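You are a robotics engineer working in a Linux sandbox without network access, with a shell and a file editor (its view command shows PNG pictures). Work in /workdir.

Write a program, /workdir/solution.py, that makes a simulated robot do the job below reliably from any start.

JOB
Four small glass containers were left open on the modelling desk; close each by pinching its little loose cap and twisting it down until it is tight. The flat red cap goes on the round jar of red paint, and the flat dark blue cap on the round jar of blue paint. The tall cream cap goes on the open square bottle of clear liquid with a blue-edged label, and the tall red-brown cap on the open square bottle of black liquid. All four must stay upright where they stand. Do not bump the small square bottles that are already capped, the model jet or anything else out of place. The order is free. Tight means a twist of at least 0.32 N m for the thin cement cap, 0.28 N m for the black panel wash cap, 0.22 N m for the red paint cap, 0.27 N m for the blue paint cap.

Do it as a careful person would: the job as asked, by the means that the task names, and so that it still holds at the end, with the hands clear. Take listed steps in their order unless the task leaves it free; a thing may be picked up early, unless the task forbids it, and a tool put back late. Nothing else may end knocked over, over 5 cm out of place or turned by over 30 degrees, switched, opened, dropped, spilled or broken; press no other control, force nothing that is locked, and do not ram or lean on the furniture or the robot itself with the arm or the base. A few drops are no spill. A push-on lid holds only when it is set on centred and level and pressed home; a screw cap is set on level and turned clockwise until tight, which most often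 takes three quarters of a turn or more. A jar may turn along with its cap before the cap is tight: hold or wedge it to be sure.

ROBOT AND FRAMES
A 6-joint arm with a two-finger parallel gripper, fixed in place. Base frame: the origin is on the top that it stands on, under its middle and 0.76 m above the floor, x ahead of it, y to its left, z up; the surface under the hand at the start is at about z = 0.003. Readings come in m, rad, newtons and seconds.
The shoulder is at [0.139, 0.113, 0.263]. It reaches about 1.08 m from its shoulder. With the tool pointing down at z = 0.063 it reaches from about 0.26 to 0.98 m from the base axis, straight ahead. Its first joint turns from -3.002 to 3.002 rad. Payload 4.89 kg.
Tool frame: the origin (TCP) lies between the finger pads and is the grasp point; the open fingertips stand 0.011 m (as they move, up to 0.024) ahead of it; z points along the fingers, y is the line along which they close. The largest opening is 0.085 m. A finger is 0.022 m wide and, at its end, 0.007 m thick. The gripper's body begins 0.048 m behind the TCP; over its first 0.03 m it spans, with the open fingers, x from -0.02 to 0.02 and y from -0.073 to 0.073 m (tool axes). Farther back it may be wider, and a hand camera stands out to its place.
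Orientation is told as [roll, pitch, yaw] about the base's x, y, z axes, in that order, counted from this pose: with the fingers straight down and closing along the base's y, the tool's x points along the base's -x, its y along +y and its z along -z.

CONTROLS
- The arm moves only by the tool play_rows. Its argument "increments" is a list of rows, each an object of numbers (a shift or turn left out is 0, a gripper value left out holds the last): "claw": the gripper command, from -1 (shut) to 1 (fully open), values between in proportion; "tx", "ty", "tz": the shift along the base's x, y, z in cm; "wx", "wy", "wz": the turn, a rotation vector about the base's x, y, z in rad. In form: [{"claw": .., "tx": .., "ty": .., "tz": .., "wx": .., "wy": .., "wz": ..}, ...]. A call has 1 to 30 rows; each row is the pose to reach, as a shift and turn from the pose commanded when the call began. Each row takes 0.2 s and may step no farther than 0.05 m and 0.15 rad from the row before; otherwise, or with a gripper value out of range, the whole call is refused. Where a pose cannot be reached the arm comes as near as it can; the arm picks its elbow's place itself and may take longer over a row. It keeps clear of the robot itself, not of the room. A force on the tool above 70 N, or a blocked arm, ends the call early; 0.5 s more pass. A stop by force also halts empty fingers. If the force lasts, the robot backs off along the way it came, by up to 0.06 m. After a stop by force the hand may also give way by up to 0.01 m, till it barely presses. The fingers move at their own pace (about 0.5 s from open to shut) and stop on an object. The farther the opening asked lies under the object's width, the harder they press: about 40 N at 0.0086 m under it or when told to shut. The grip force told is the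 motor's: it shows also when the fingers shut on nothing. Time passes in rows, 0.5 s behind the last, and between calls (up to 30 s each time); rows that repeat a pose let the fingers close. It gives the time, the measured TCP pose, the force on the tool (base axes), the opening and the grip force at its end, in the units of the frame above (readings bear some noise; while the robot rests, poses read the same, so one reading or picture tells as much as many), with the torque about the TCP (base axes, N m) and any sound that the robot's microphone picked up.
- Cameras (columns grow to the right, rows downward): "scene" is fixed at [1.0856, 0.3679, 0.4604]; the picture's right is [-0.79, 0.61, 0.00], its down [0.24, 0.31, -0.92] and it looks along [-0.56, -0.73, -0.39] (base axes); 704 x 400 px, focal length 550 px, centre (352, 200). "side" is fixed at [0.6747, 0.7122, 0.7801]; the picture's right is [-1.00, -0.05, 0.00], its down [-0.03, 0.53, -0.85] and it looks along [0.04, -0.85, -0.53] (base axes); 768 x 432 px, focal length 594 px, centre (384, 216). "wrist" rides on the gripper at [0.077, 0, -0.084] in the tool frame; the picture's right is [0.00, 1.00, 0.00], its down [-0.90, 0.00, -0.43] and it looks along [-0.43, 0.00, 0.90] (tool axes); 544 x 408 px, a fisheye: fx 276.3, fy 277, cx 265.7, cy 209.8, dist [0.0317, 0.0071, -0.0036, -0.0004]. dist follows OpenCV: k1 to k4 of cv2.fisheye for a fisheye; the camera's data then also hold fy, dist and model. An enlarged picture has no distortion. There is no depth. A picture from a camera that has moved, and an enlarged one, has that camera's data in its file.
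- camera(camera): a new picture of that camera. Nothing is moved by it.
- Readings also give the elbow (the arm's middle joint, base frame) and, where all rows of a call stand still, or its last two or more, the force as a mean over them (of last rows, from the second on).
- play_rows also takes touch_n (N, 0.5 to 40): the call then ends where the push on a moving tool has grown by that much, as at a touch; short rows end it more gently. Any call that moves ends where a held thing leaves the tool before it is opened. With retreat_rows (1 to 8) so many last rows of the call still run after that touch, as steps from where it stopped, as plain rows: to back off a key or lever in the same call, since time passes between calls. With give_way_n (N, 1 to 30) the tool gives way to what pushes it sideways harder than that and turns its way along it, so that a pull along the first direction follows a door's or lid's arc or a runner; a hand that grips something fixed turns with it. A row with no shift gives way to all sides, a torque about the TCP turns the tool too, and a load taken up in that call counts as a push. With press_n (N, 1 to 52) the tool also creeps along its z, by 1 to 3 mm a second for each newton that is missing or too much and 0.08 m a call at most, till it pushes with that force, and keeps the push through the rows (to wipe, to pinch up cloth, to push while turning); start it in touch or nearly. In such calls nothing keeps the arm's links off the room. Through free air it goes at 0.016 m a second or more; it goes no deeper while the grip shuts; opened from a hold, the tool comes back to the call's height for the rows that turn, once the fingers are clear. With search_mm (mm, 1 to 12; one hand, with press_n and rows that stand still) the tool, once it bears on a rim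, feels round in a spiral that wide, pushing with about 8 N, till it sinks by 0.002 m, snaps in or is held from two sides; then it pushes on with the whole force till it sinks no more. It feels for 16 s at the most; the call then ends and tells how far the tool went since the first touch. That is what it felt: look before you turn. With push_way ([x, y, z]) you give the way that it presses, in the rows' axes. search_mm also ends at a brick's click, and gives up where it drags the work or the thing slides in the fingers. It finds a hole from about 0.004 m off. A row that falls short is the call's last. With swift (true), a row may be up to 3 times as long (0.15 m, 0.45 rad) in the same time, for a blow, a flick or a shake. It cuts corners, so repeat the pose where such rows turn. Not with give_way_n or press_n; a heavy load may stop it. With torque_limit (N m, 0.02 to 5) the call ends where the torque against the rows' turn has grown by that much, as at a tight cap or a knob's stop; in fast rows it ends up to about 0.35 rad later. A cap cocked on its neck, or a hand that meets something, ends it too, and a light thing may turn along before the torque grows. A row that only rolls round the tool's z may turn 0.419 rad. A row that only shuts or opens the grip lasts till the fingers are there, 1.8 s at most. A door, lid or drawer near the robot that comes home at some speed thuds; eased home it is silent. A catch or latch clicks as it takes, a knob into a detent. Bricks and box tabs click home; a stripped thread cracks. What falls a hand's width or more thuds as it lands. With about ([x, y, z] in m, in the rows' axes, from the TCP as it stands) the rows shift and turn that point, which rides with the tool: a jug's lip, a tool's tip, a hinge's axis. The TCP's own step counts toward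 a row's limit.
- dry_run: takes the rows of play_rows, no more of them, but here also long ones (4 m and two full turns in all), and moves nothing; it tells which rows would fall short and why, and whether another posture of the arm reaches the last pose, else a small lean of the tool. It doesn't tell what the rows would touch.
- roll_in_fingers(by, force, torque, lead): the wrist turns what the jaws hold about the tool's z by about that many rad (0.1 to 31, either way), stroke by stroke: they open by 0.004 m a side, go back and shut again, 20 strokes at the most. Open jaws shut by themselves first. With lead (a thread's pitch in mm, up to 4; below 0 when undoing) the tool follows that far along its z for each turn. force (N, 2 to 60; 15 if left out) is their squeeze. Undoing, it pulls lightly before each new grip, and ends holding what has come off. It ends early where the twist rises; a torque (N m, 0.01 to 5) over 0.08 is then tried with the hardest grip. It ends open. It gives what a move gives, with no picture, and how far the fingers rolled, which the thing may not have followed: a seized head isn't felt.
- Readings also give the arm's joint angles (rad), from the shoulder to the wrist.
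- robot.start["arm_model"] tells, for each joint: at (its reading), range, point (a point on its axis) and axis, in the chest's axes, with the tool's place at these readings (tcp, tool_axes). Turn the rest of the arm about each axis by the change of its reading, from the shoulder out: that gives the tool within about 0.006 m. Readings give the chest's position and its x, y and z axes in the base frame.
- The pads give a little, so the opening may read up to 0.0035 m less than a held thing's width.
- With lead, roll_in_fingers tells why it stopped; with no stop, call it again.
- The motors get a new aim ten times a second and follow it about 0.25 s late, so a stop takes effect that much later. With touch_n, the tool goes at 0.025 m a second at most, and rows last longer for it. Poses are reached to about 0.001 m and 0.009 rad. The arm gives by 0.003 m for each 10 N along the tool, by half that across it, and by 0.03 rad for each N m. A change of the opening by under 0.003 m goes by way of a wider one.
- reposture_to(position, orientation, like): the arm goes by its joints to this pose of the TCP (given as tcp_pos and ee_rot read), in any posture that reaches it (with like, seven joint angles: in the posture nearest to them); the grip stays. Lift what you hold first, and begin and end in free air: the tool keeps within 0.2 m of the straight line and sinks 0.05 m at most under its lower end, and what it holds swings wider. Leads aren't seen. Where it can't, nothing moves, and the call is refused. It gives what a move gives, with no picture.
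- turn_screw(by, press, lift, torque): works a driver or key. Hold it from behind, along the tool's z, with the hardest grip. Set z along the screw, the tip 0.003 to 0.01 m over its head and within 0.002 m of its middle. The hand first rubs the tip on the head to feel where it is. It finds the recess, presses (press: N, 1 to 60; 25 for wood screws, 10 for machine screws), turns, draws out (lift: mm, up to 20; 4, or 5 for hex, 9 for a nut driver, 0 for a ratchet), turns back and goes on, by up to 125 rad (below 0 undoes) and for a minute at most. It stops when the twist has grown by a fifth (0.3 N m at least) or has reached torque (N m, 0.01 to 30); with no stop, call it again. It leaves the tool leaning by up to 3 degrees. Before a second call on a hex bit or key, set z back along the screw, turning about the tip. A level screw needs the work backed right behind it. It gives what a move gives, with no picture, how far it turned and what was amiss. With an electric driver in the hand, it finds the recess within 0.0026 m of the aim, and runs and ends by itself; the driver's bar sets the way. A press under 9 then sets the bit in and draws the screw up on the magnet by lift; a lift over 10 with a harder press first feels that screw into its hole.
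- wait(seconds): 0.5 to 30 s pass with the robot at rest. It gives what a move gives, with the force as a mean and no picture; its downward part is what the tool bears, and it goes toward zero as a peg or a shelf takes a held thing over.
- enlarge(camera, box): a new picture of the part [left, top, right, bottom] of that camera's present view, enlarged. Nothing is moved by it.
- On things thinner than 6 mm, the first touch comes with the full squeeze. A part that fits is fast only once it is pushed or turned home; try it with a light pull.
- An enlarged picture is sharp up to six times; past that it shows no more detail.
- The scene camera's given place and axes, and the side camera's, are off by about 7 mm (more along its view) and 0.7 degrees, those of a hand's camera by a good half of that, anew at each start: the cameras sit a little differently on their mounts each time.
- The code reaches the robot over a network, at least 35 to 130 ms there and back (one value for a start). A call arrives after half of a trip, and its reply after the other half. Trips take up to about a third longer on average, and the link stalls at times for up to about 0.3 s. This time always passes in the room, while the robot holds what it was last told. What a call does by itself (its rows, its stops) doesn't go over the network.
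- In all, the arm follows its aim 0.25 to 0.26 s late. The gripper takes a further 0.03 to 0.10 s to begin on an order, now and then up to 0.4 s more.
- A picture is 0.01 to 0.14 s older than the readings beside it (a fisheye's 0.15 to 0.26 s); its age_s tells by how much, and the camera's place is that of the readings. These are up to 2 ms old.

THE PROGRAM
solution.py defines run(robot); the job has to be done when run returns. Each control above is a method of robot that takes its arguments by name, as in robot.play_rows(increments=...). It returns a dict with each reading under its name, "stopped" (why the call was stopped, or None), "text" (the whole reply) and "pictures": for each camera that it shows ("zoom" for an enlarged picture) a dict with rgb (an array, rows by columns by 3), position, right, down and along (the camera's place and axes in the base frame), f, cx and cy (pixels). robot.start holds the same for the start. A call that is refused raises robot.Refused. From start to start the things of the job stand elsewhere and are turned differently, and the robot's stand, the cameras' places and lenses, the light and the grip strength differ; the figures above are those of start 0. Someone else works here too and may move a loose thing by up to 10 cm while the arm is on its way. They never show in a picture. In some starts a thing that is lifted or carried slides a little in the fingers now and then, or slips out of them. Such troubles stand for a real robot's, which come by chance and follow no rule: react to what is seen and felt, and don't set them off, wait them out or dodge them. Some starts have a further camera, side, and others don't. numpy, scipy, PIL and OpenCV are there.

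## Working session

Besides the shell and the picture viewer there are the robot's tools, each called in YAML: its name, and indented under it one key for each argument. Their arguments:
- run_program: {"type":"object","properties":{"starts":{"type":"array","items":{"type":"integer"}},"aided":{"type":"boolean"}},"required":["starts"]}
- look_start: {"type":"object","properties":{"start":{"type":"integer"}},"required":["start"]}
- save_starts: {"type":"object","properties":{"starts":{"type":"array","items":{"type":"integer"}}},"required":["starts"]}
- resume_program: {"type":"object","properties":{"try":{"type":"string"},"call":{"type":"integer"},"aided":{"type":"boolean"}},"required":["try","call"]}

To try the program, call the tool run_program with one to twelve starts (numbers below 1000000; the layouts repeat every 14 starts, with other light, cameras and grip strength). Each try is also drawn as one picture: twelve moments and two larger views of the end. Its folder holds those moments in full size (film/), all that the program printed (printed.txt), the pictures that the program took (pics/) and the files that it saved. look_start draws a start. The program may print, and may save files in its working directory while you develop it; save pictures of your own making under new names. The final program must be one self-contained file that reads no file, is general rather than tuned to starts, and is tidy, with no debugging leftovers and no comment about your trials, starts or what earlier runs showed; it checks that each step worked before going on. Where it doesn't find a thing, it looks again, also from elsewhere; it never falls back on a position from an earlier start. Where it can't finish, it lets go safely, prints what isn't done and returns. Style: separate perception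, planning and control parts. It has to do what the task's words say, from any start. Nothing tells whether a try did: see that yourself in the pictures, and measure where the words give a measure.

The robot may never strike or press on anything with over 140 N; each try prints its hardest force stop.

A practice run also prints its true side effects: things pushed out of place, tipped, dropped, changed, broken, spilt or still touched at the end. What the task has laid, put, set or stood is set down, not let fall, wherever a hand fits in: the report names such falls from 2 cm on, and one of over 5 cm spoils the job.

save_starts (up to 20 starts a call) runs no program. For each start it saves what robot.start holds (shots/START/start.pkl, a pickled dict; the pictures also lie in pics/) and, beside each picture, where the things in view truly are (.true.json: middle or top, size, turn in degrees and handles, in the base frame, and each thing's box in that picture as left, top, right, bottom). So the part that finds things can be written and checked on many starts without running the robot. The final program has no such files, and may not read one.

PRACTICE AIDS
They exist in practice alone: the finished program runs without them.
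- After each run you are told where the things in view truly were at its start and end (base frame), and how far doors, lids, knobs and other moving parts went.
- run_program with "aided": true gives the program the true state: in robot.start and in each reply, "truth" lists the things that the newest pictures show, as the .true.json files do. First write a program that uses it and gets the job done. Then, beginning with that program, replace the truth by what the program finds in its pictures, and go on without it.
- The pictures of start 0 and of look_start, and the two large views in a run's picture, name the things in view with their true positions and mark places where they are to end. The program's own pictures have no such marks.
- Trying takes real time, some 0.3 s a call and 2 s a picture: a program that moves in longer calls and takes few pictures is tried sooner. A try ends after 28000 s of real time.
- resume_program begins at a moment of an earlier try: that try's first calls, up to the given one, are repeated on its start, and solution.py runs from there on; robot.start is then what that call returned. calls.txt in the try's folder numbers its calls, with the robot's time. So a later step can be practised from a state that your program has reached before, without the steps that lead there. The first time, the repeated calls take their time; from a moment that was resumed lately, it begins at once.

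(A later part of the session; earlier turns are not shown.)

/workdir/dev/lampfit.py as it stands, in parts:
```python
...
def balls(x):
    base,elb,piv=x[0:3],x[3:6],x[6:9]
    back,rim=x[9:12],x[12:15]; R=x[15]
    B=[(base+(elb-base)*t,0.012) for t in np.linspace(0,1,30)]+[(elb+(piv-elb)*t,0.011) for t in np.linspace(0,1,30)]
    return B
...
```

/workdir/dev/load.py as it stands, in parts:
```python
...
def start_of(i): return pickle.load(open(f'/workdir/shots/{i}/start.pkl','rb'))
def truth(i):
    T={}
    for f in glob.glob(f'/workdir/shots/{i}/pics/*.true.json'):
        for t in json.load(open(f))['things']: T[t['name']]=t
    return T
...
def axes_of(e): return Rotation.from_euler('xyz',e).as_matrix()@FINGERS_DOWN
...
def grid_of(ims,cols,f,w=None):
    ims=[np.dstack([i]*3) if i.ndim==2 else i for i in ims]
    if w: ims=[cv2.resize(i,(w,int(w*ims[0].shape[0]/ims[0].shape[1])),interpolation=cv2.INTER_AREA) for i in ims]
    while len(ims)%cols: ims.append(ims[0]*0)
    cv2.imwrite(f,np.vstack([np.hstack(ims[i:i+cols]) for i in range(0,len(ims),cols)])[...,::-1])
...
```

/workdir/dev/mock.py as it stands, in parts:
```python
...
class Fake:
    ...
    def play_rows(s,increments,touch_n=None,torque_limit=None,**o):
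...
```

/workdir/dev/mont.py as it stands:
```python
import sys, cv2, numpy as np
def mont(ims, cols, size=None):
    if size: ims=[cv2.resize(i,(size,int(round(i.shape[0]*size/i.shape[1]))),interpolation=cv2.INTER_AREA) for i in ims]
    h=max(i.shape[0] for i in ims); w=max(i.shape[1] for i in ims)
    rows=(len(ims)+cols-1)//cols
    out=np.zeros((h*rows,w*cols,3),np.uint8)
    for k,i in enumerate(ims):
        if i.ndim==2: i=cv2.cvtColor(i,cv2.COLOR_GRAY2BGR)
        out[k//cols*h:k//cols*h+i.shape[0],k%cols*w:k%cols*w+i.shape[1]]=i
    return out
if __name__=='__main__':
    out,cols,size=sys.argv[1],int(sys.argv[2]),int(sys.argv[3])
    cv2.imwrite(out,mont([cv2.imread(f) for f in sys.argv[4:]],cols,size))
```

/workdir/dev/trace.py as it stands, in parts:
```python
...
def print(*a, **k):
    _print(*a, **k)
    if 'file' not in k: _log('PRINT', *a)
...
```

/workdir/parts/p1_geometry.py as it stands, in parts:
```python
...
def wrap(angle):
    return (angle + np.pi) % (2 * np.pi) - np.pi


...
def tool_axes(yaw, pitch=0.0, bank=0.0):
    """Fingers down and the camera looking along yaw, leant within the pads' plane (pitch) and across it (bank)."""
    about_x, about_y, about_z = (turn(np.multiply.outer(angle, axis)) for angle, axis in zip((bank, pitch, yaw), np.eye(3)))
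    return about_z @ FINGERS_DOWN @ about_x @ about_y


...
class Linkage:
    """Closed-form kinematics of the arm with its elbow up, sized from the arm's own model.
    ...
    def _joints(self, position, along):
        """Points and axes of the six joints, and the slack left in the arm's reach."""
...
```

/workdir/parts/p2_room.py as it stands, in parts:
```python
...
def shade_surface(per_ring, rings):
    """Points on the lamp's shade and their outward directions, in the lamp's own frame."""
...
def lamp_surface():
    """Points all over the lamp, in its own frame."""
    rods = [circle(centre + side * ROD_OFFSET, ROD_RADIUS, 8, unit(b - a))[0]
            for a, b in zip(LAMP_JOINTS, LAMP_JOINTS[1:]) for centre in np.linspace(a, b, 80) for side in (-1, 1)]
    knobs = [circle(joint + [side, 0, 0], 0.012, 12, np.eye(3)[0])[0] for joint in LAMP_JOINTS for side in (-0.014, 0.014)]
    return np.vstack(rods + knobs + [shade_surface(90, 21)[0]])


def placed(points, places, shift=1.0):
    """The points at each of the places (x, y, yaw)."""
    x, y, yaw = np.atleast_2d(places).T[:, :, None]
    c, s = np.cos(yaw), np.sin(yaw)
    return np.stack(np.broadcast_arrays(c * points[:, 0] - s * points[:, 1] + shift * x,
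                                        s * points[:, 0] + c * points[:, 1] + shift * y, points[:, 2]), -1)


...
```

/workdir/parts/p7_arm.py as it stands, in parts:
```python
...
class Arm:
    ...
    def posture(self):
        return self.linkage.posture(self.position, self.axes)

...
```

run_program:
  starts: [105]
  aided: true

```text
start 105: the program ran to its end; ended at 439 s after 186 calls; force stops 0; side effects: thin cement was pushed out of place; picture: runs/031_start105/film.png
truly, at the start (base frame, m): black panel wash middle [0.734, -0.383, 0.028], turned -16.0 degrees; thin cement middle [0.638, -0.358, 0.028], turned 170.0 degrees; red paint jar middle [0.533, -0.39, 0.024], turned -147.0 degrees; blue paint jar middle [0.89, -0.33, 0.024], turned 180.0 degrees; grey panel wash middle [0.6, -0.43, 0.028], turned -150.0 degrees; desk lamp shade middle [0.395, -0.19, 0.283], turned to 0.0 degrees (shut 0.0, open 45.0); port wing middle [0.567, -0.087, 0.072], turned -138.0 degrees; port tailplane middle [0.519, -0.177, 0.061], turned to 0.0 degrees (shut 0.0, open 16.0); port wheel middle [0.613, -0.144, 0.035], turned -150.0 degrees; model jet middle [0.686, -0.159, 0.075], turned -150.0 degrees; cockpit canopy middle [0.64, -0.044, 0.012], turned 172.0 degrees; masking marker middle [0.343, -0.073, 0.009], turned -180.0 degrees; starboard tailplane middle [0.589, -0.296, 0.061], turned to 0.0 degrees (shut 0.0, open 16.0); missile pylon middle [0.72, -0.105, 0.031], turned -136.0 degrees; work mat middle [0.679, -0.148, 0.004], turned 180.0 degrees; turntable plate middle [0.697, -0.162, 0.02], turned to -0.0 degrees (shut 0.0, open 360.0)
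truly, at the end (base frame, m): black panel wash middle [0.734, -0.383, 0.028], turned -16.0 degrees; thin cement middle [0.71, -0.493, 0.028], turned -150.0 degrees; red paint jar middle [0.533, -0.39, 0.024], turned -147.0 degrees; blue paint jar middle [0.89, -0.33, 0.024], turned 180.0 degrees; grey panel wash middle [0.6, -0.43, 0.028], turned -150.0 degrees; thin cement cap middle [0.71, -0.493, 0.062], turned 180.0 degrees; quick cement cap middle [0.65, -0.53, 0.053], turned -180.0 degrees; grey panel wash cap middle [0.6, -0.43, 0.056], turned -150.0 degrees; copper wire middle [0.581, -0.532, 0.061], turned -176.0 degrees; quick cement middle [0.65, -0.53, 0.025], turned 180.0 degrees; portion cup middle [0.584, -0.532, 0.044], turned 180.0 degrees; decal softener cap middle [0.78, -0.53, 0.053], turned -180.0 degrees; portion cup middle [0.584, -0.532, 0.041], turned 180.0 degrees; portion cup middle [0.584, -0.532, 0.038], turned 180.0 degrees; portion cup middle [0.584, -0.532, 0.035], turned 180.0 degrees; portion cup middle [0.584, -0.532, 0.032], turned 180.0 degrees
truly, parts that move: desk lamp shade turns from 0 (shut) to 45 (open) degrees: 0 at the start, 0 to 0 on the way, 0 at the end; port tailplane turns from 0 (shut) to 16 (open) degrees: 0 at the start, 0 to 0 on the way, 0 at the end; starboard tailplane turns from 0 (shut) to 16 (open) degrees: 0 at the start, 0 to 0 on the way, 0 at the end; turntable plate turns from 0 (shut) to 360 (open) degrees: -0 at the start, -0 to -0 on the way, -0 at the end; port wing spar turns from 48 (shut) to 0 (open) degrees: 0 at the start, 0 to 0 on the way, 0 at the end; airbrush trigger slides from 0 (shut) to 3 (open) mm: -0 at the start, -0 to -0 on the way, -0 at the end; starboard wing spar turns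 from 48 (shut) to 0 (open) degrees: 0 at the start, 0 to 0 on the way, 0 at the end
thin cement: the thin cement cap does not go over the neck
Giving up: dev stop
red paint jar: not done (not reached)
blue paint jar: not done (not reached)
black panel wash: not done (not reached)
thin cement: not done (not reached)
```

```bash
cd /workdir; grep -v "route" runs/031_start105/trace.txt | cut -c1-200 | sed -n '4,90p'
```

```text
[71 137] fit red paint cap 3 [800.  -39.7   6. ] match 0.79 err [0.  0.3 1. ]
[77 167] fit red paint jar 3 [ 533.  -389.3    2.9] match 0.74 err [-0.   0.7 -0.1]
[83 185] fit blue paint cap 3 [ 849.7 -219.8    5.3] match 0.73 err [-0.3  0.2  0.3]
[89 200] fit blue paint jar 3 [ 889.9 -329.4    2.6] match 0.76 err [-0.1  0.6 -0.4]
[95 216] fit black panel wash cap 3 [ 870.1 -119.6    3.7] match 0.73 err [ 0.1  0.4 -1.3]
[101 231] fit black panel wash 3 [ 734.  -382.3    3. ] match 0.71 err [-0.   0.7  0. ]
[107 246] fit thin cement cap 3 [ 711.4 -518.7    1. ] match 0.79 err [0.4 1.3 1. ]
[113 261] fit thin cement 3 [ 638.  -357.4    3.1] match 0.59 err [0.  0.6 0.1]
[114 282]     set_opening p [ 647.7 -317.2  144.2] roll -117 F [ 0.1 -0.7  0.2] w 0.0352 
[119 302] glance thin cement cap [-0.1  0.   0. ] match 0.74 err [0.4 1.3 1. ]
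[120 306] down yaw 90 pitch 28 bank 0 sweep 0 hold [-8.  0. 39.] cost 1.39
[121 307]     set_opening p [ 711.3 -507.4   39.3] roll -135 F [ 0.  -0.7 -0.2] w 0.0268 
[123 310] TRUE _pick None () thin cement cap cap z [65. 91.] [180.0] container [ 638. -358.   28.] [170.0]
[129 316] glance thin cement [-0.3  0.4  0. ] match 0.51 err [0.  0.6 0.1]
[130 316] held hover thin cement cap true-est in tool axes [0.3 0.3 1.1] zspan 26.0
[131 320] down yaw 60 pitch 28 bank 0 sweep 130 hold [-8.1  0.  39.1] cost 0.89
[132 320] glance thin cement [0.3 0.3 0. ] match 0.14 err [0.  0.6 0.1]
[140 333] fit thin cement 3 [ 638.1 -357.5    3.1] match 0.61 err [0.1 0.5 0.1]
[147 347] held hover thin cement cap true-est in tool axes [1.  0.2 1.1] zspan 27.0
[152 355] down yaw 60 pitch 28 bank 0 sweep 130 hold [-8.1  0.  39.1] cost 0.89
[153 358]     _follow p [ 643.9 -347.7   88.3] roll -93 F [0.2 0.1 0.3] w 0.0268 stopped in row 10: the force on the tool changed b
[153 358]   touch [ 638.2 -357.5   50. ] above aim 11.0
[154 359]     press p [ 643.5 -348.    88.3] roll -93 F [-1.1  3.1  8.3] w 0.0268 
[155 361]     press p [ 643.5 -347.7   88.2] roll -93 F [0.8 0.7 7.6] w 0.0268 
[156 362]     press p [ 643.6 -347.7   88.2] roll -93 F [-0.2  0.4 10.5] w 0.0268 
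[157 364]     press p [ 643.6 -347.8   88.1] roll -93 F [-0.2  3.  21.7] w 0.0268 
[158 365]     press p [ 643.6 -347.7   88.1] roll -93 F [-2.   1.2 20.8] w 0.0268 
[159 366]     press p [ 643.5 -347.6   88.1] roll -93 F [ 0.4  0.1 22.3] w 0.0268 
[160 370]     twist p [ 648.1 -352.9   87.9] roll -55 F [ 0.6 -0.8  0.7] w 0.0268 stopped in row 13: the torque grew by the amount a
[161 371]     press p [ 648.3 -352.8   87.8] roll -55 F [0.7 0.7 8.8] w 0.0268 
[162 375]     twist p [ 643.  -347.9   88.1] roll -96 F [0.7 0.7 8.2] w 0.0268 
[163 376]   engages False
[164 393]     feel_for_hole p [ 643.6 -346.9   88.1] roll -97 F [ 1.1 -1.5  7.2] w 0.0268 
[164 393] time: 393.1
tcp_pos: [0.6436, -0.3469, 0.0881]
ee_rot: [-0.016, 0.49, 1.101]
force: [1.1, -1.5, 7.2]
mean force: [-0.05, 0.18, 7.96]
ft_torque: [-0.07, 0.15, 0.02]
width: 0.0268
finger_force: 29.9
joint angles: [-0.567, 0.749, 0.0, 1.616, 2.435, 2.058, -1.689]
elbow: [0.3086, -0.1506, 0.573]
joints 
[165 395]     press p [ 644.  -347.1   88. ] roll -96 F [-1.9  0.8 21.6] w 0.0268 
[166 398]     twist p [ 649.1 -351.7   87.9] roll -58 F [ 0.6 -0.6  1.4] w 0.0268 stopped in row 11: the torque grew by the amount a
[167 400]     press p [ 649.2 -351.6   87.8] roll -58 F [-0.8 -0.5  8.3] w 0.0268 
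[168 403]     twist p [ 644.3 -346.8   88.2] roll -96 F [1.9 1.5 9.3] w 0.0268 
[169 404]   engages False
[170 406] TRUE MOVE thin cement [0.639, -0.358, 0.028] [0.639, -0.358, 0.04]
[171 408] TRUE MOVE thin cement [0.639, -0.358, 0.04] [0.654, -0.329, 0.102]
[172 410] TRUE MOVE thin cement [0.654, -0.329, 0.102] [0.712, -0.486, 0.042]
[176 413] held hover thin cement cap true-est in tool axes [0.2 0.2 1.9] zspan 27.0
[177 415] TRUE MOVE thin cement [0.711, -0.487, 0.041] [0.71, -0.493, 0.028]
[177 415]     _follow p [ 710.9 -481.5   88.5] roll -133 F [-0.6  0.7 -0.1] w 0.0268 stopped in row 8: the force on the tool changed by
[178 416]     set_opening p [ 711.1 -481.3   87.8] roll -133 F [ 0.5  0.6 -0.3] w 0.0349 
[178 416]   gap 6.4 [ 711.  -492.5   49.5]
[180 419] PRINT thin cement: the thin cement cap does not go over the neck
[186 438] fit thin cement cap 3 [ 710.2 -492.3   49.5] match 0.58 err [0.2 0.7 0.5]
[186 438]   gap 6.4 [ 710.2 -492.3   49.5]
[186 438] PRINT Giving up: dev stop
[186 438] PRINT red paint jar: not done (not reached)
[186 438] PRINT blue paint jar: not done (not reached)
[186 438] PRINT black panel wash: not done (not reached)
[186 438] PRINT thin cement: not done (not reached)
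[186 438] cpu 165 rss 456
```

```bash
cd /workdir; grep "route\|LAMP\|HARD" runs/031_start105/trace.txt | awk -F'[][ ]' '$3>305 || /LAMP|HARD/' | cut -c1-330 | head -30
```

```text
[123 310] route 2 room 37.5 at 3/100 lamp 37.5 ball 24 at 3 [[711, -474, 104, -489, 2, -2315], [660, -319, 153, -423, 244, -1566]]
[134 322] route 2 room 41.1 at 99/100 lamp 60.6 ball 28 at 99 [[661, -320, 173, -426, 246, -1564], [648, -317, 142, 0, 0, -2036]]
[136 324] route 2 room 41.2 at 0/100 lamp 60.3 ball 28 at 0 [[647, -317, 141, 0, 0, -2039], [668, -386, 142, 0, 0, 7]]
[138 329] route 2 room 45.9 at 0/100 lamp 49.6 ball 38 at 99 [[668, -387, 142, 0, -6, 6], [598, -368, 142, 0, 0, 2054]]
[140 333] route 2 room 49.1 at 0/100 lamp 49.1 ball 38 at 0 [[598, -368, 142, -1, -2, 2054], [660, -319, 153, -423, 244, -1566]]
[171 408] route 2 room 36.2 at 94/100 lamp 36.2 ball 24 at 94 [[659, -318, 162, -440, 215, -1620], [711, -475, 101, -489, 0, -2319]]
[180 419] route 2 room 21.9 at 99/100 lamp 58.6 ball 25 at 0 [[711, -448, 152, -488, 4, -2286], [725, -454, 188, 0, 0, -2010]]
[182 421] route 2 room 22.1 at 0/100 lamp 89.9 ball 17 at 99 [[725, -453, 188, 3, -1, -2006], [719, -503, 194, -181, -157, 44]]
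[184 425] route 5 room 30.9 at 399/400 lamp 83.7 ball 21 at 99 [[720, -503, 194, -179, -158, 43], [679, -479, 174, -153, -176, 500], [656, -482, 197, -126, -48, 1410], [678, -484, 178, -200, 10, 2269], [668, -486, 187, -118, -22, 2125]]
```

```bash
cd /workdir; grep "route\|LAMP\|HARD" runs/031_start105/trace.txt | awk -F'[][ ]' '$3<=305 && $3>225' | cut -c1-400 | head; sed -n '113,164p' runs/029_start105/calls.txt | awk '{printf "%s:%s:%s ",$1,$2,substr($4,1,4)}'; cat > solution.py <<'E'
def run(robot):
    s = robot.start
    print(s['tcp_pos'], s['ee_rot'], [l for l in s['text'].split('\n') if 'hardest' in l])
    r = robot.camera(camera='side'); r2 = robot.camera(camera='scene')
    print([(t['name'], t['centre']) for t in (r.get('truth') or []) + (r2.get('truth') or []) if 'lamp' in t['name']])
E
```

```text
[99 227] route 2 room 40.8 at 99/100 lamp 86.8 ball 14 at 0 [[764, -411, 144, -3, 0, 35], [743, -342, 145, 0, 0, -2010]]
[101 231] route 2 room 20.8 at 99/100 lamp 77.4 ball 14 at 99 [[743, -342, 145, 0, 2, -2011], [731, -467, 137, -113, 41, -1963]]
[103 238] route 2 room 20.4 at 0/100 lamp 73.3 ball 17 at 99 [[731, -467, 138, -109, 37, -1961], [711, -518, 151, -277, -230, 47]]
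[105 242] route 2 room 20.3 at 25/100 lamp 73.1 ball 17 at 0 [[711, -517, 149, -275, -226, 45], [667, -498, 140, -237, -39, 2148]]
[107 246] route 2 room 28.8 at 0/100 lamp 50.6 ball 38 at 99 [[667, -497, 140, -238, -39, 2149], [598, -368, 144, 0, 0, 2053]]
[109 252] route 2 room 47.3 at 99/100 lamp 51.8 ball 38 at 0 [[599, -367, 144, -2, -1, 2060], [667, -386, 144, 0, 0, 7]]
[111 256] route 2 room 42.9 at 99/100 lamp 61.5 ball 28 at 99 [[666, -386, 143, -2, 2, 6], [648, -316, 144, 0, 0, -2036]]
[114 282] route 5 room 34.6 at 168/400 lamp 36.4 ball 24 at 399 [[648, -317, 144, -2, 2, -2042], [654, -333, 141, -42, 0, -2070], [676, -396, 124, -227, 1, -2181], [705, -459, 109, -433, 0, -2292], [711, -475, 101, -489, 0, -2319]]
113:283.1:enla 114:311.8:play 115:313.6:play 116:314.6:play 117:314.8:enla 118:318.8:play 119:319.8:play 120:321.0:play 121:322.1:play 122:323.7:play 123:325.6:play 124:326.7:play 125:326.8:enla 126:330.2:play 127:331.2:play 128:332.2:play 129:333.2:play 130:334.3:play 131:334.4:enla 132:335.6:play 133:337.2:play 134:339.3:play 135:339.4:enla 136:343.7:play 137:343.9:enla 138:348.2:play 139:348.3:enla 140:354.7:play 141:357.6:play 142:358.6:play 143:359.6:play 144:360.6:play 145:361.7:play 146:365.3:play 147:367.8:play 148:369.4:play 149:370.9:play 150:372.5:play 151:373.9:play 152:375.4:play 153:380.8:play 154:382.2:play 155:383.5:play 156:384.5:play 157:386.1:play 158:388.7:play 159:388.8:enla 160:393.1:play 161:393.2:enla 162:397.6:play 163:397.7:enla 164:400.6:play 
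```

resume_program:
  try: "029_start105"
  call: 131
  aided: true

```text
start 105: the program ran to its end; ended at 335 s after 2 calls; force stops 0; side effects: thin cement/cap is still touched; picture: runs/032_start105/film.png
truly, at the start (base frame, m): black panel wash middle [0.734, -0.383, 0.028], turned -16.0 degrees; thin cement middle [0.638, -0.358, 0.028], turned 170.0 degrees; red paint jar middle [0.533, -0.39, 0.024], turned -147.0 degrees; blue paint jar middle [0.89, -0.33, 0.024], turned 180.0 degrees; grey panel wash middle [0.6, -0.43, 0.028], turned -150.0 degrees; desk lamp shade middle [0.395, -0.19, 0.283], turned to 0.0 degrees (shut 0.0, open 45.0); port wing middle [0.567, -0.087, 0.072], turned -138.0 degrees; port tailplane middle [0.519, -0.177, 0.061], turned to 0.0 degrees (shut 0.0, open 16.0); port wheel middle [0.613, -0.144, 0.035], turned -150.0 degrees; model jet middle [0.686, -0.159, 0.075], turned -150.0 degrees; cockpit canopy middle [0.64, -0.044, 0.012], turned 172.0 degrees; masking marker middle [0.343, -0.073, 0.009], turned -180.0 degrees; starboard tailplane middle [0.589, -0.296, 0.061], turned to 0.0 degrees (shut 0.0, open 16.0); missile pylon middle [0.72, -0.105, 0.031], turned -136.0 degrees; work mat middle [0.679, -0.148, 0.004], turned 180.0 degrees; turntable plate middle [0.697, -0.162, 0.02], turned to -0.0 degrees (shut 0.0, open 360.0)
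truly, at the end (base frame, m): black panel wash middle [0.734, -0.383, 0.028], turned -16.0 degrees; thin cement middle [0.638, -0.358, 0.028], turned 170.0 degrees; red paint jar middle [0.533, -0.39, 0.024], turned -147.0 degrees; blue paint jar middle [0.89, -0.33, 0.024], turned 180.0 degrees; grey panel wash middle [0.6, -0.43, 0.028], turned -150.0 degrees; thin cement cap middle [0.638, -0.358, 0.083], turned 150.0 degrees; starboard wing middle [0.69, -0.298, 0.072], turned 18.0 degrees; starboard tailplane middle [0.589, -0.296, 0.061], turned to 0.0 degrees (shut 0.0, open 16.0); grey panel wash cap middle [0.6, -0.43, 0.056], turned -150.0 degrees; model jet middle [0.686, -0.159, 0.075], turned -150.0 degrees; quick cement cap middle [0.65, -0.53, 0.053], turned -180.0 degrees; copper wire middle [0.581, -0.532, 0.061], turned -176.0 degrees; quick cement middle [0.65, -0.53, 0.025], turned 180.0 degrees; portion cup middle [0.584, -0.532, 0.044], turned 180.0 degrees; portion cup middle [0.584, -0.532, 0.041], turned 180.0 degrees; portion cup middle [0.584, -0.532, 0.038], turned 180.0 degrees
truly, parts that move: desk lamp shade turns from 0 (shut) to 45 (open) degrees: 0 at the start, 0 to 0 on the way, 0 at the end; port tailplane turns from 0 (shut) to 16 (open) degrees: 0 at the start, 0 to 0 on the way, 0 at the end; starboard tailplane turns from 0 (shut) to 16 (open) degrees: 0 at the start, 0 to 0 on the way, 0 at the end; turntable plate turns from 0 (shut) to 360 (open) degrees: -0 at the start, -0 to -0 on the way, -0 at the end; airbrush trigger slides from 0 (shut) to 3 (open) mm: -0 at the start, -0 to -0 on the way, -0 at the end
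[0.6434, -0.3473, 0.1101] [0.0, 0.49, 1.047] []
[]
```

```bash
cd /workdir; cat > dev/lampedge.py <<'E'
import cv2,glob,numpy as np,sys
for d in sys.argv[1:]:
  for f in sorted(glob.glob(d+'/film/*.png'))[-3:]:
    g=cv2.imread(f,0).astype(float)
    rows=g[120:140,375:410].mean(0); lo,hi=rows.min(),rows.max(); 
    k=np.argmax(rows<(lo+hi)/2); x=375+k-1+(rows[k-1]-(lo+hi)/2)/(rows[k-1]-rows[k]) if k else -1
    print(f[-30:], '%.2f'%x, lo.round(),hi.round())
E
python dev/lampedge.py runs/032_start105 runs/031_start105; ls runs/032_start105/pics; python -c "
import pickle;print(pickle.load(open('/workdir/shots/105/start.pkl','rb'))['text'][:1500])"
```

```text
/032_start105/film/09_258s.png 389.92 16.0 119.0
/032_start105/film/10_330s.png 389.38 15.0 157.0
/032_start105/film/11_335s.png 389.45 15.0 148.0
/031_start105/film/09_333s.png 389.90 17.0 116.0
/031_start105/film/10_393s.png 396.84 14.0 161.0
/031_start105/film/11_439s.png 396.83 18.0 117.0
157_zoom.json
157_zoom.png
158_side.json
158_side.png
159_scene.json
159_scene.png
time: 0.0
tcp_pos: [0.5085, -0.076, 0.258]
ee_rot: [0.0, 0.0, 0.0]
force: [-0.1, -0.1, -0.4]
ft_torque: [0.0, -0.01, 0.0]
width: 0.0851
finger_force: 0.0
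joint angles: [-0.468, -0.021, 0.0, 2.093, 2.072, 1.571, -0.468]
elbow: [0.0553, 0.0097, 0.6913]
chest position: [-0.0001, 0.0001, 0.2629]
chest axes: [[1.0, 0.0, 0.0], [0.0, 1.0, 0.0], [0.0, 0.0, 1.0]]
```

```bash
cd /workdir; python - <<'E'
import sys; sys.path.insert(0,'/workdir/dev')
from load import *
np.set_printoptions(precision=4,suppress=True,linewidth=200)
s=start_of(105); L=Linkage(s)
p=np.array([0.6436, -0.3469, 0.0881]); a=axes_of([-0.016, 0.49, 1.101])
for x in L._joints(p,a[:,2])[0]: print(x)
c,r,_=L.balls(p,a); tree=cKDTree(placed(lamp_surface(),np.array([.395,-.19,0]))[0]); d=tree.query(c)[0]-r; print((d*1000).round())
f=sorted(glob.glob('runs/031_start105/film/*')); 
A=cv2.imread(f[10]); B=cv2.imread(f[9])
S=cv2.imread('runs/032_start105/pics/158_side.png'); T=cv2.imread('runs/032_start105/pics/159_scene.png')
cv2.imwrite('tmp/a.png',np.vstack([np.hstack([B,A]),np.hstack([cv2.resize(S,(640,360)),cv2.resize(T,(640,360))])]))
E
```

```text
[0.0599 0.0001 0.2629]
[0.1341 0.1165 0.2629]
[ 0.3077 -0.1495  0.5742]
[ 0.5394 -0.2971  0.2946]
[ 0.6076 -0.1901  0.2946]
[ 0.6917 -0.2436  0.3016]
[273. 236. 205. 182. 168. 166. 175. 191. 213. 217. 208. 199. 184. 168. 153. 153. 139. 126. 117. 118. 106.  93.  72.  53.  37.  24.  15.  10.  12.  23.  38.  47.  39.  39.  46.  60.  78.  97.  83.
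 109. 138. 171. 178. 166. 159. 157. 163. 169. 192. 180. 181. 234. 245. 239. 231. 256. 150. 169. 201. 224.]
```

View /workdir/tmp/a.png

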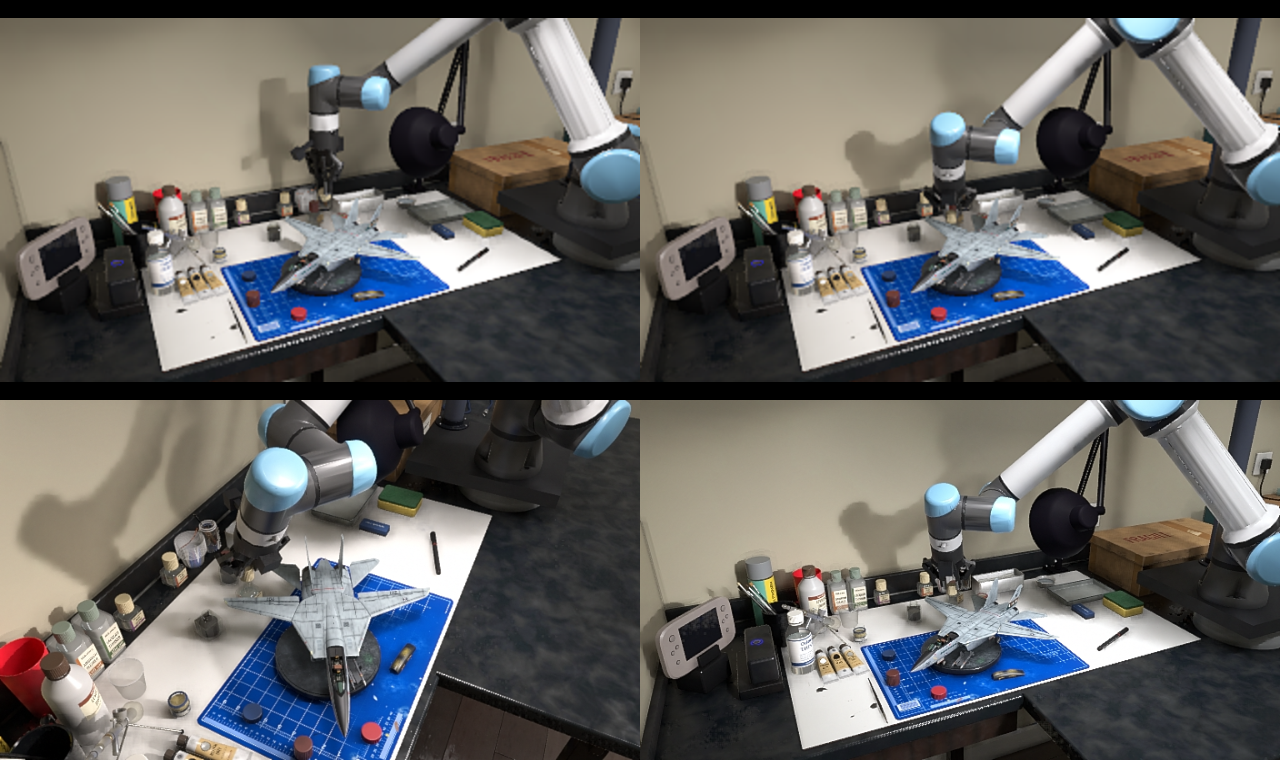

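```bash
cd /workdir; python - <<'E'
import sys; sys.path.insert(0,'/workdir/dev')
from load import *
import re
np.set_printoptions(precision=3,suppress=True,linewidth=200)
T=truth(105); print(T['desk lamp shade']); 
S=placed(shade_surface(90,21)[0],np.array([.395,-.19,0]))[0]; print(S.min(0),S.max(0))
P=placed(lamp_surface(),np.array([.395,-.19,0]))[0]; tree=cKDTree(P)
L=Linkage(start_of(105))
rows=[]
for d in sorted(glob.glob('runs/02[89]_start*')):
    n=int(d.split('start')[1])
    if n%14 in (4,13): continue
    st=None
    for l in open(d+'/trace.txt'):
        m=re.search(r'down yaw (\S+) pitch (\S+) bank (\S+)',l)
        if m: st=np.radians(list(map(float,m.groups())))
        m=re.search(r'(twist|press|set_opening) p \[([^\]]*)\] roll (\S+)',l)
        if m and st is not None:
            p=np.array(m[2].split(),float)/1000
            if p[2]>0.1: continue
            ys=st[0]-np.radians(np.arange(-10,140,1.0)); A=tool_axes(ys,st[1],st[2]); rl=L.posture(np.broadcast_to(p,(len(ys),3)),A)[:,5]
            a=A[np.argmin(abs(wrap(rl-np.radians(float(m[3])))))]
            c,r,_=L.balls(p,a); dd,ii=tree.query(c); dd=dd-r; k=dd.argmin()
            rows.append((round(dd[k]*1000),n,int(k),tuple(P[ii[k]].round(2)),tuple(np.degrees(st).round())))
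seen=set()
for r in sorted(rows):
    if r[0]<26 and (r[1],r[2],r[4]) not in seen: seen.add((r[1],r[2],r[4])); print(r[0],r[1],'ball',r[2],np.array(r[3]),np.array(r[4]))
E
```

```text
{'name': 'desk lamp shade', 'centre': [0.395, -0.19, 0.283], 'handles': [[0.393, -0.15, 0.299]], 'moves': 'turns', 'axis': [1.0, 0.0, 0.0], 'pivot': [0.352, -0.162, 0.306], 'now': 0.0, 'shut_open': [0.0, 45.0], 'box': [428, 101, 504, 176]}
[ 0.309 -0.271  0.18 ] [ 0.481 -0.128  0.341]
11 43 ball 16 [ 0.39 -0.26  0.34] [255.   0.  -4.]
12 47 ball 16 [ 0.41 -0.23  0.34] [40. -4.  0.]
13 47 ball 23 [ 0.24 -0.32  0.44] [350.   8.   0.]
13 49 ball 16 [ 0.41 -0.23  0.34] [40. -4.  0.]
13 49 ball 38 [ 0.46 -0.26  0.31] [345.   8.   0.]
13 53 ball 16 [ 0.41 -0.23  0.34] [40. -4.  0.]
13 103 ball 23 [ 0.24 -0.31  0.43] [345.   8.   0.]
14 43 ball 17 [ 0.41 -0.27  0.34] [340.  -8.   0.]
14 44 ball 16 [ 0.39 -0.26  0.34] [300.   0.   0.]
14 47 ball 14 [ 0.41 -0.21  0.34] [40. -4.  0.]
14 54 ball 14 [ 0.4  -0.21  0.34] [255.   0.  -2.]
14 54 ball 16 [ 0.41 -0.23  0.34] [40. -4.  0.]
14 100 ball 16 [ 0.39 -0.26  0.34] [275.   0.  -2.]
14 103 ball 16 [ 0.41 -0.23  0.34] [40. -4.  0.]
14 105 ball 16 [ 0.41 -0.23  0.34] [40. -4.  0.]
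15 49 ball 16 [ 0.42 -0.23  0.34] [255.   0.  -2.]
15 54 ball 14 [ 0.41 -0.21  0.34] [40. -4.  0.]
15 54 ball 16 [ 0.42 -0.23  0.34] [255.   0.  -2.]
15 100 ball 16 [ 0.4  -0.25  0.34] [325.  -8.   0.]
15 100 ball 16 [ 0.41 -0.23  0.34] [40. -4.  0.]
15 104 ball 38 [ 0.48 -0.25  0.28] [ 50. -12.   0.]
15 106 ball 16 [ 0.41 -0.23  0.34] [40. -4.  0.]
16 44 ball 16 [ 0.41 -0.23  0.34] [40. -4.  0.]
16 47 ball 16 [ 0.42 -0.23  0.34] [255.   0.  -2.]
16 49 ball 14 [ 0.4  -0.21  0.34] [40. -4.  0.]
16 103 ball 14 [ 0.4  -0.21  0.34] [40. -4.  0.]
16 104 ball 16 [ 0.42 -0.22  0.34] [330.  -8.   0.]
16 106 ball 16 [ 0.42 -0.22  0.34] [255.   0.  -2.]
17 49 ball 23 [ 0.24 -0.31  0.43] [355.  12.   0.]
17 53 ball 14 [ 0.4  -0.21  0.34] [255.   0.  -2.]
17 53 ball 14 [ 0.41 -0.21  0.34] [40. -4.  0.]
17 53 ball 16 [ 0.42 -0.22  0.34] [255.   0.  -2.]
17 100 ball 14 [ 0.41 -0.21  0.34] [40. -4.  0.]
17 103 ball 38 [ 0.44 -0.27  0.33] [40.  0. -4.]
17 104 ball 21 [ 0.41 -0.27  0.34] [270. -28.   0.]
17 105 ball 14 [ 0.4  -0.21  0.34] [40. -4.  0.]
18 44 ball 16 [ 0.4  -0.25  0.34] [320.  -8.   0.]
18 49 ball 21 [ 0.42 -0.27  0.34] [85. 28.  0.]
18 49 ball 38 [ 0.45 -0.26  0.32] [35.  0. -6.]
18 54 ball 21 [ 0.41 -0.27  0.34] [90. 28.  0.]
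18 104 ball 16 [ 0.41 -0.24  0.34] [250.   0.  -4.]
18 105 ball 21 [ 0.41 -0.27  0.34] [90. 28.  0.]
18 105 ball 23 [ 0.24 -0.31  0.43] [355.  12.   0.]
18 105 ball 27 [ 0.46 -0.26  0.32] [60. 28.  0.]
19 103 ball 16 [ 0.41 -0.23  0.34] [255.   0.  -2.]
19 106 ball 16 [ 0.41 -0.23  0.34] [20. -4.  0.]
20 44 ball 16 [ 0.41 -0.22  0.34] [255.   0.  -2.]
20 100 ball 16 [ 0.42 -0.22  0.34] [255.   0.  -2.]
20 104 ball 38 [ 0.48 -0.25  0.29] [ 55. -12.   0.]
20 105 ball 16 [ 0.41 -0.22  0.34] [255.   0.  -2.]
21 43 ball 25 [ 0.44 -0.27  0.33] [270. -24.   0.]
21 43 ball 38 [ 0.48 -0.25  0.28] [50. -8.  0.]
21 47 ball 24 [ 0.24 -0.31  0.43] [45.  0. -4.]
21 47 ball 38 [ 0.44 -0.27  0.33] [45.  0. -4.]
21 53 ball 16 [ 0.41 -0.23  0.34] [20. -4.  0.]
21 103 ball 38 [ 0.46 -0.26  0.32] [345.   8.   0.]
22 44 ball 17 [ 0.41 -0.27  0.34] [320.  -8.   0.]
22 47 ball 21 [ 0.41 -0.27  0.34] [265. -24.   0.]
22 49 ball 38 [ 0.46 -0.26  0.31] [355.  12.   0.]
22 103 ball 38 [ 0.45 -0.26  0.32] [350.   8.   0.]
22 105 ball 38 [ 0.46 -0.26  0.31] [355.  12.   0.]
23 43 ball 21 [ 0.41 -0.27  0.34] [270. -24.   0.]
23 47 ball 38 [ 0.45 -0.26  0.32] [350.   8.   0.]
23 101 ball 21 [ 0.41 -0.27  0.34] [270. -24.   0.]
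24 53 ball 38 [ 0.47 -0.25  0.29] [355.   0.   0.]
25 53 ball 38 [ 0.47 -0.25  0.29] [0. 0. 0.]
25 103 ball 21 [ 0.4  -0.27  0.34] [270. -24.   0.]
25 105 ball 38 [ 0.45 -0.26  0.32] [35.  0. -8.]
```

```bash
cd /workdir; cat > dev/e18.py <<'E'
import pickle
def run(robot):
    s = robot.start; log = []
    def shot(r):
        z = robot.enlarge(camera='scene', box=[400, 60, 560, 220])['pictures']['zoom']['rgb']
        log.append((r['tcp_pos'], r['ee_rot'], z)); print(r['tcp_pos'], r.get('stopped'), [l for l in r['text'].split('\n') if 'hardest' in l])
    shot(s)
    go = lambda **k: robot.play_rows(increments=[k, k])
    shot(go(tz=1.5))
    for k in range(14): shot(go(tx=-0.35))
    pickle.dump(log, open('log.pkl', 'wb'))
E
cp dev/e18.py solution.py
```

```text
(no output)
```

resume_program:
  try: "031_start105"
  call: 152

```text
start 105: the program ran to its end; ended at 372 s after 31 calls; force stops 0; side effects: thin cement/cap is still touched; picture: runs/033_start105/film.png
truly, at the start (base frame, m): black panel wash middle [0.734, -0.383, 0.028], turned -16.0 degrees; thin cement middle [0.638, -0.358, 0.028], turned 170.0 degrees; red paint jar middle [0.533, -0.39, 0.024], turned -147.0 degrees; blue paint jar middle [0.89, -0.33, 0.024], turned 180.0 degrees; grey panel wash middle [0.6, -0.43, 0.028], turned -150.0 degrees; desk lamp shade middle [0.395, -0.19, 0.283], turned to 0.0 degrees (shut 0.0, open 45.0); port wing middle [0.567, -0.087, 0.072], turned -138.0 degrees; port tailplane middle [0.519, -0.177, 0.061], turned to 0.0 degrees (shut 0.0, open 16.0); port wheel middle [0.613, -0.144, 0.035], turned -150.0 degrees; model jet middle [0.686, -0.159, 0.075], turned -150.0 degrees; cockpit canopy middle [0.64, -0.044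, 0.012], turned 172.0 degrees; masking marker middle [0.343, -0.073, 0.009], turned -180.0 degrees; starboard tailplane middle [0.589, -0.296, 0.061], turned to 0.0 degrees (shut 0.0, open 16.0); missile pylon middle [0.72, -0.105, 0.031], turned -136.0 degrees; work mat middle [0.679, -0.148, 0.004], turned 180.0 degrees; turntable plate middle [0.697, -0.162, 0.02], turned to -0.0 degrees (shut 0.0, open 360.0)
truly, at the end (base frame, m): black panel wash middle [0.734, -0.383, 0.028], turned -16.0 degrees; thin cement middle [0.638, -0.358, 0.028], turned 170.0 degrees; red paint jar middle [0.533, -0.39, 0.024], turned -147.0 degrees; blue paint jar middle [0.89, -0.33, 0.024], turned 180.0 degrees; grey panel wash middle [0.6, -0.43, 0.028], turned -150.0 degrees; thin cement cap middle [0.589, -0.357, 0.089], turned 150.0 degrees; starboard tailplane middle [0.589, -0.296, 0.061], turned to 0.0 degrees (shut 0.0, open 16.0); grey panel wash cap middle [0.6, -0.43, 0.056], turned -150.0 degrees; starboard wing middle [0.69, -0.298, 0.072], turned 18.0 degrees; pipette middle [0.449, -0.443, 0.031], turned 107.0 degrees; model jet middle [0.686, -0.159, 0.075], turned -150.0 degrees; pipette middle [0.445, -0.45, 0.027], turned -93.0 degrees; pipette middle [0.442, -0.444, 0.02], turned -92.0 degrees; copper wire middle [0.581, -0.532, 0.061], turned -176.0 degrees; port tailplane middle [0.519, -0.177, 0.061], turned to 0.0 degrees (shut 0.0, open 16.0); pipette middle [0.447, -0.453, 0.019], turned -91.0 degrees
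truly, parts that move: desk lamp shade turns from 0 (shut) to 45 (open) degrees: 0 at the start, 0 to 0 on the way, 0 at the end; port tailplane turns from 0 (shut) to 16 (open) degrees: 0 at the start, 0 to 0 on the way, 0 at the end; starboard tailplane turns from 0 (shut) to 16 (open) degrees: 0 at the start, 0 to 0 on the way, 0 at the end; turntable plate turns from 0 (shut) to 360 (open) degrees: -0 at the start, -0 to -0 on the way, -0 at the end; airbrush trigger slides from 0 (shut) to 3 (open) mm: -0 at the start, -0 to -0 on the way, -0 at the end
[0.6436, -0.3464, 0.0992] None []
[0.6435, -0.3466, 0.1148] None []
[0.6399, -0.347, 0.1144] None []
[0.6367, -0.3472, 0.1146] None []
[0.6327, -0.3475, 0.1143] None []
[0.6297, -0.3471, 0.1146] None []
[0.6266, -0.3477, 0.1143] None []
[0.6227, -0.3469, 0.1149] None []
[0.6191, -0.3475, 0.1145] None []
[0.6163, -0.3472, 0.1147] None []
[0.6124, -0.3472, 0.1145] None []
[0.6085, -0.3477, 0.1153] None []
[0.6054, -0.3472, 0.1152] None []
[0.6025, -0.3472, 0.1149] None []
[0.5984, -0.3473, 0.1148] None []
[0.5956, -0.3467, 0.1149] None []
```

```bash
cd /workdir; python - <<'E'
import sys; sys.path.insert(0,'/workdir/dev')
from load import *
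log=pickle.load(open('runs/033_start105/log.pkl','rb')); L=Linkage(start_of(105))
P=placed(lamp_surface(),np.array([.395,-.19,0]))[0]; tree=cKDTree(P)
g0=log[0][2].astype(float).mean(2)
for p,e,z in log:
    c,r,_=L.balls(np.array(p),axes_of(e)); d,i=tree.query(c); d=d-r; k=d.argmin()
    print('%.1f ball %d'%(d[k]*1000,k),P[i[k]].round(3),'wrist1 %.0f'%(d[31:38].min()*1000),'wrist2 %.0f'%(d[38:42].min()*1000))
grid_of([np.dstack([l[2].mean(2)]*2+[g0]).astype(np.uint8) for l in log],4,'tmp/a.png',320)
E
python dev/lampedge.py runs/033_start105
```

```text
24.1 ball 27 [ 0.453 -0.263  0.319] wrist1 50 wrist2 94
33.6 ball 27 [ 0.448 -0.265  0.323] wrist1 54 wrist2 98
31.3 ball 27 [ 0.448 -0.265  0.323] wrist1 50 wrist2 94
29.2 ball 28 [ 0.457 -0.262  0.316] wrist1 48 wrist2 92
26.3 ball 28 [ 0.457 -0.262  0.316] wrist1 44 wrist2 88
24.4 ball 28 [ 0.453 -0.263  0.319] wrist1 42 wrist2 86
22.1 ball 28 [ 0.453 -0.263  0.319] wrist1 39 wrist2 83
19.7 ball 28 [ 0.453 -0.263  0.319] wrist1 36 wrist2 80
17.2 ball 28 [ 0.453 -0.263  0.319] wrist1 32 wrist2 77
15.5 ball 28 [ 0.453 -0.263  0.319] wrist1 30 wrist2 75
12.9 ball 28 [ 0.448 -0.265  0.323] wrist1 26 wrist2 71
11.0 ball 28 [ 0.448 -0.265  0.323] wrist1 23 wrist2 68
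9.1 ball 28 [ 0.448 -0.265  0.323] wrist1 20 wrist2 66
7.3 ball 28 [ 0.443 -0.266  0.326] wrist1 17 wrist2 63
4.7 ball 28 [ 0.443 -0.266  0.326] wrist1 13 wrist2 60
2.7 ball 29 [ 0.453 -0.263  0.319] wrist1 10 wrist2 58
/033_start105/film/09_282s.png 389.85 17.0 129.0
/033_start105/film/10_333s.png 389.90 17.0 116.0
/033_start105/film/11_372s.png 401.56 18.0 229.0
```

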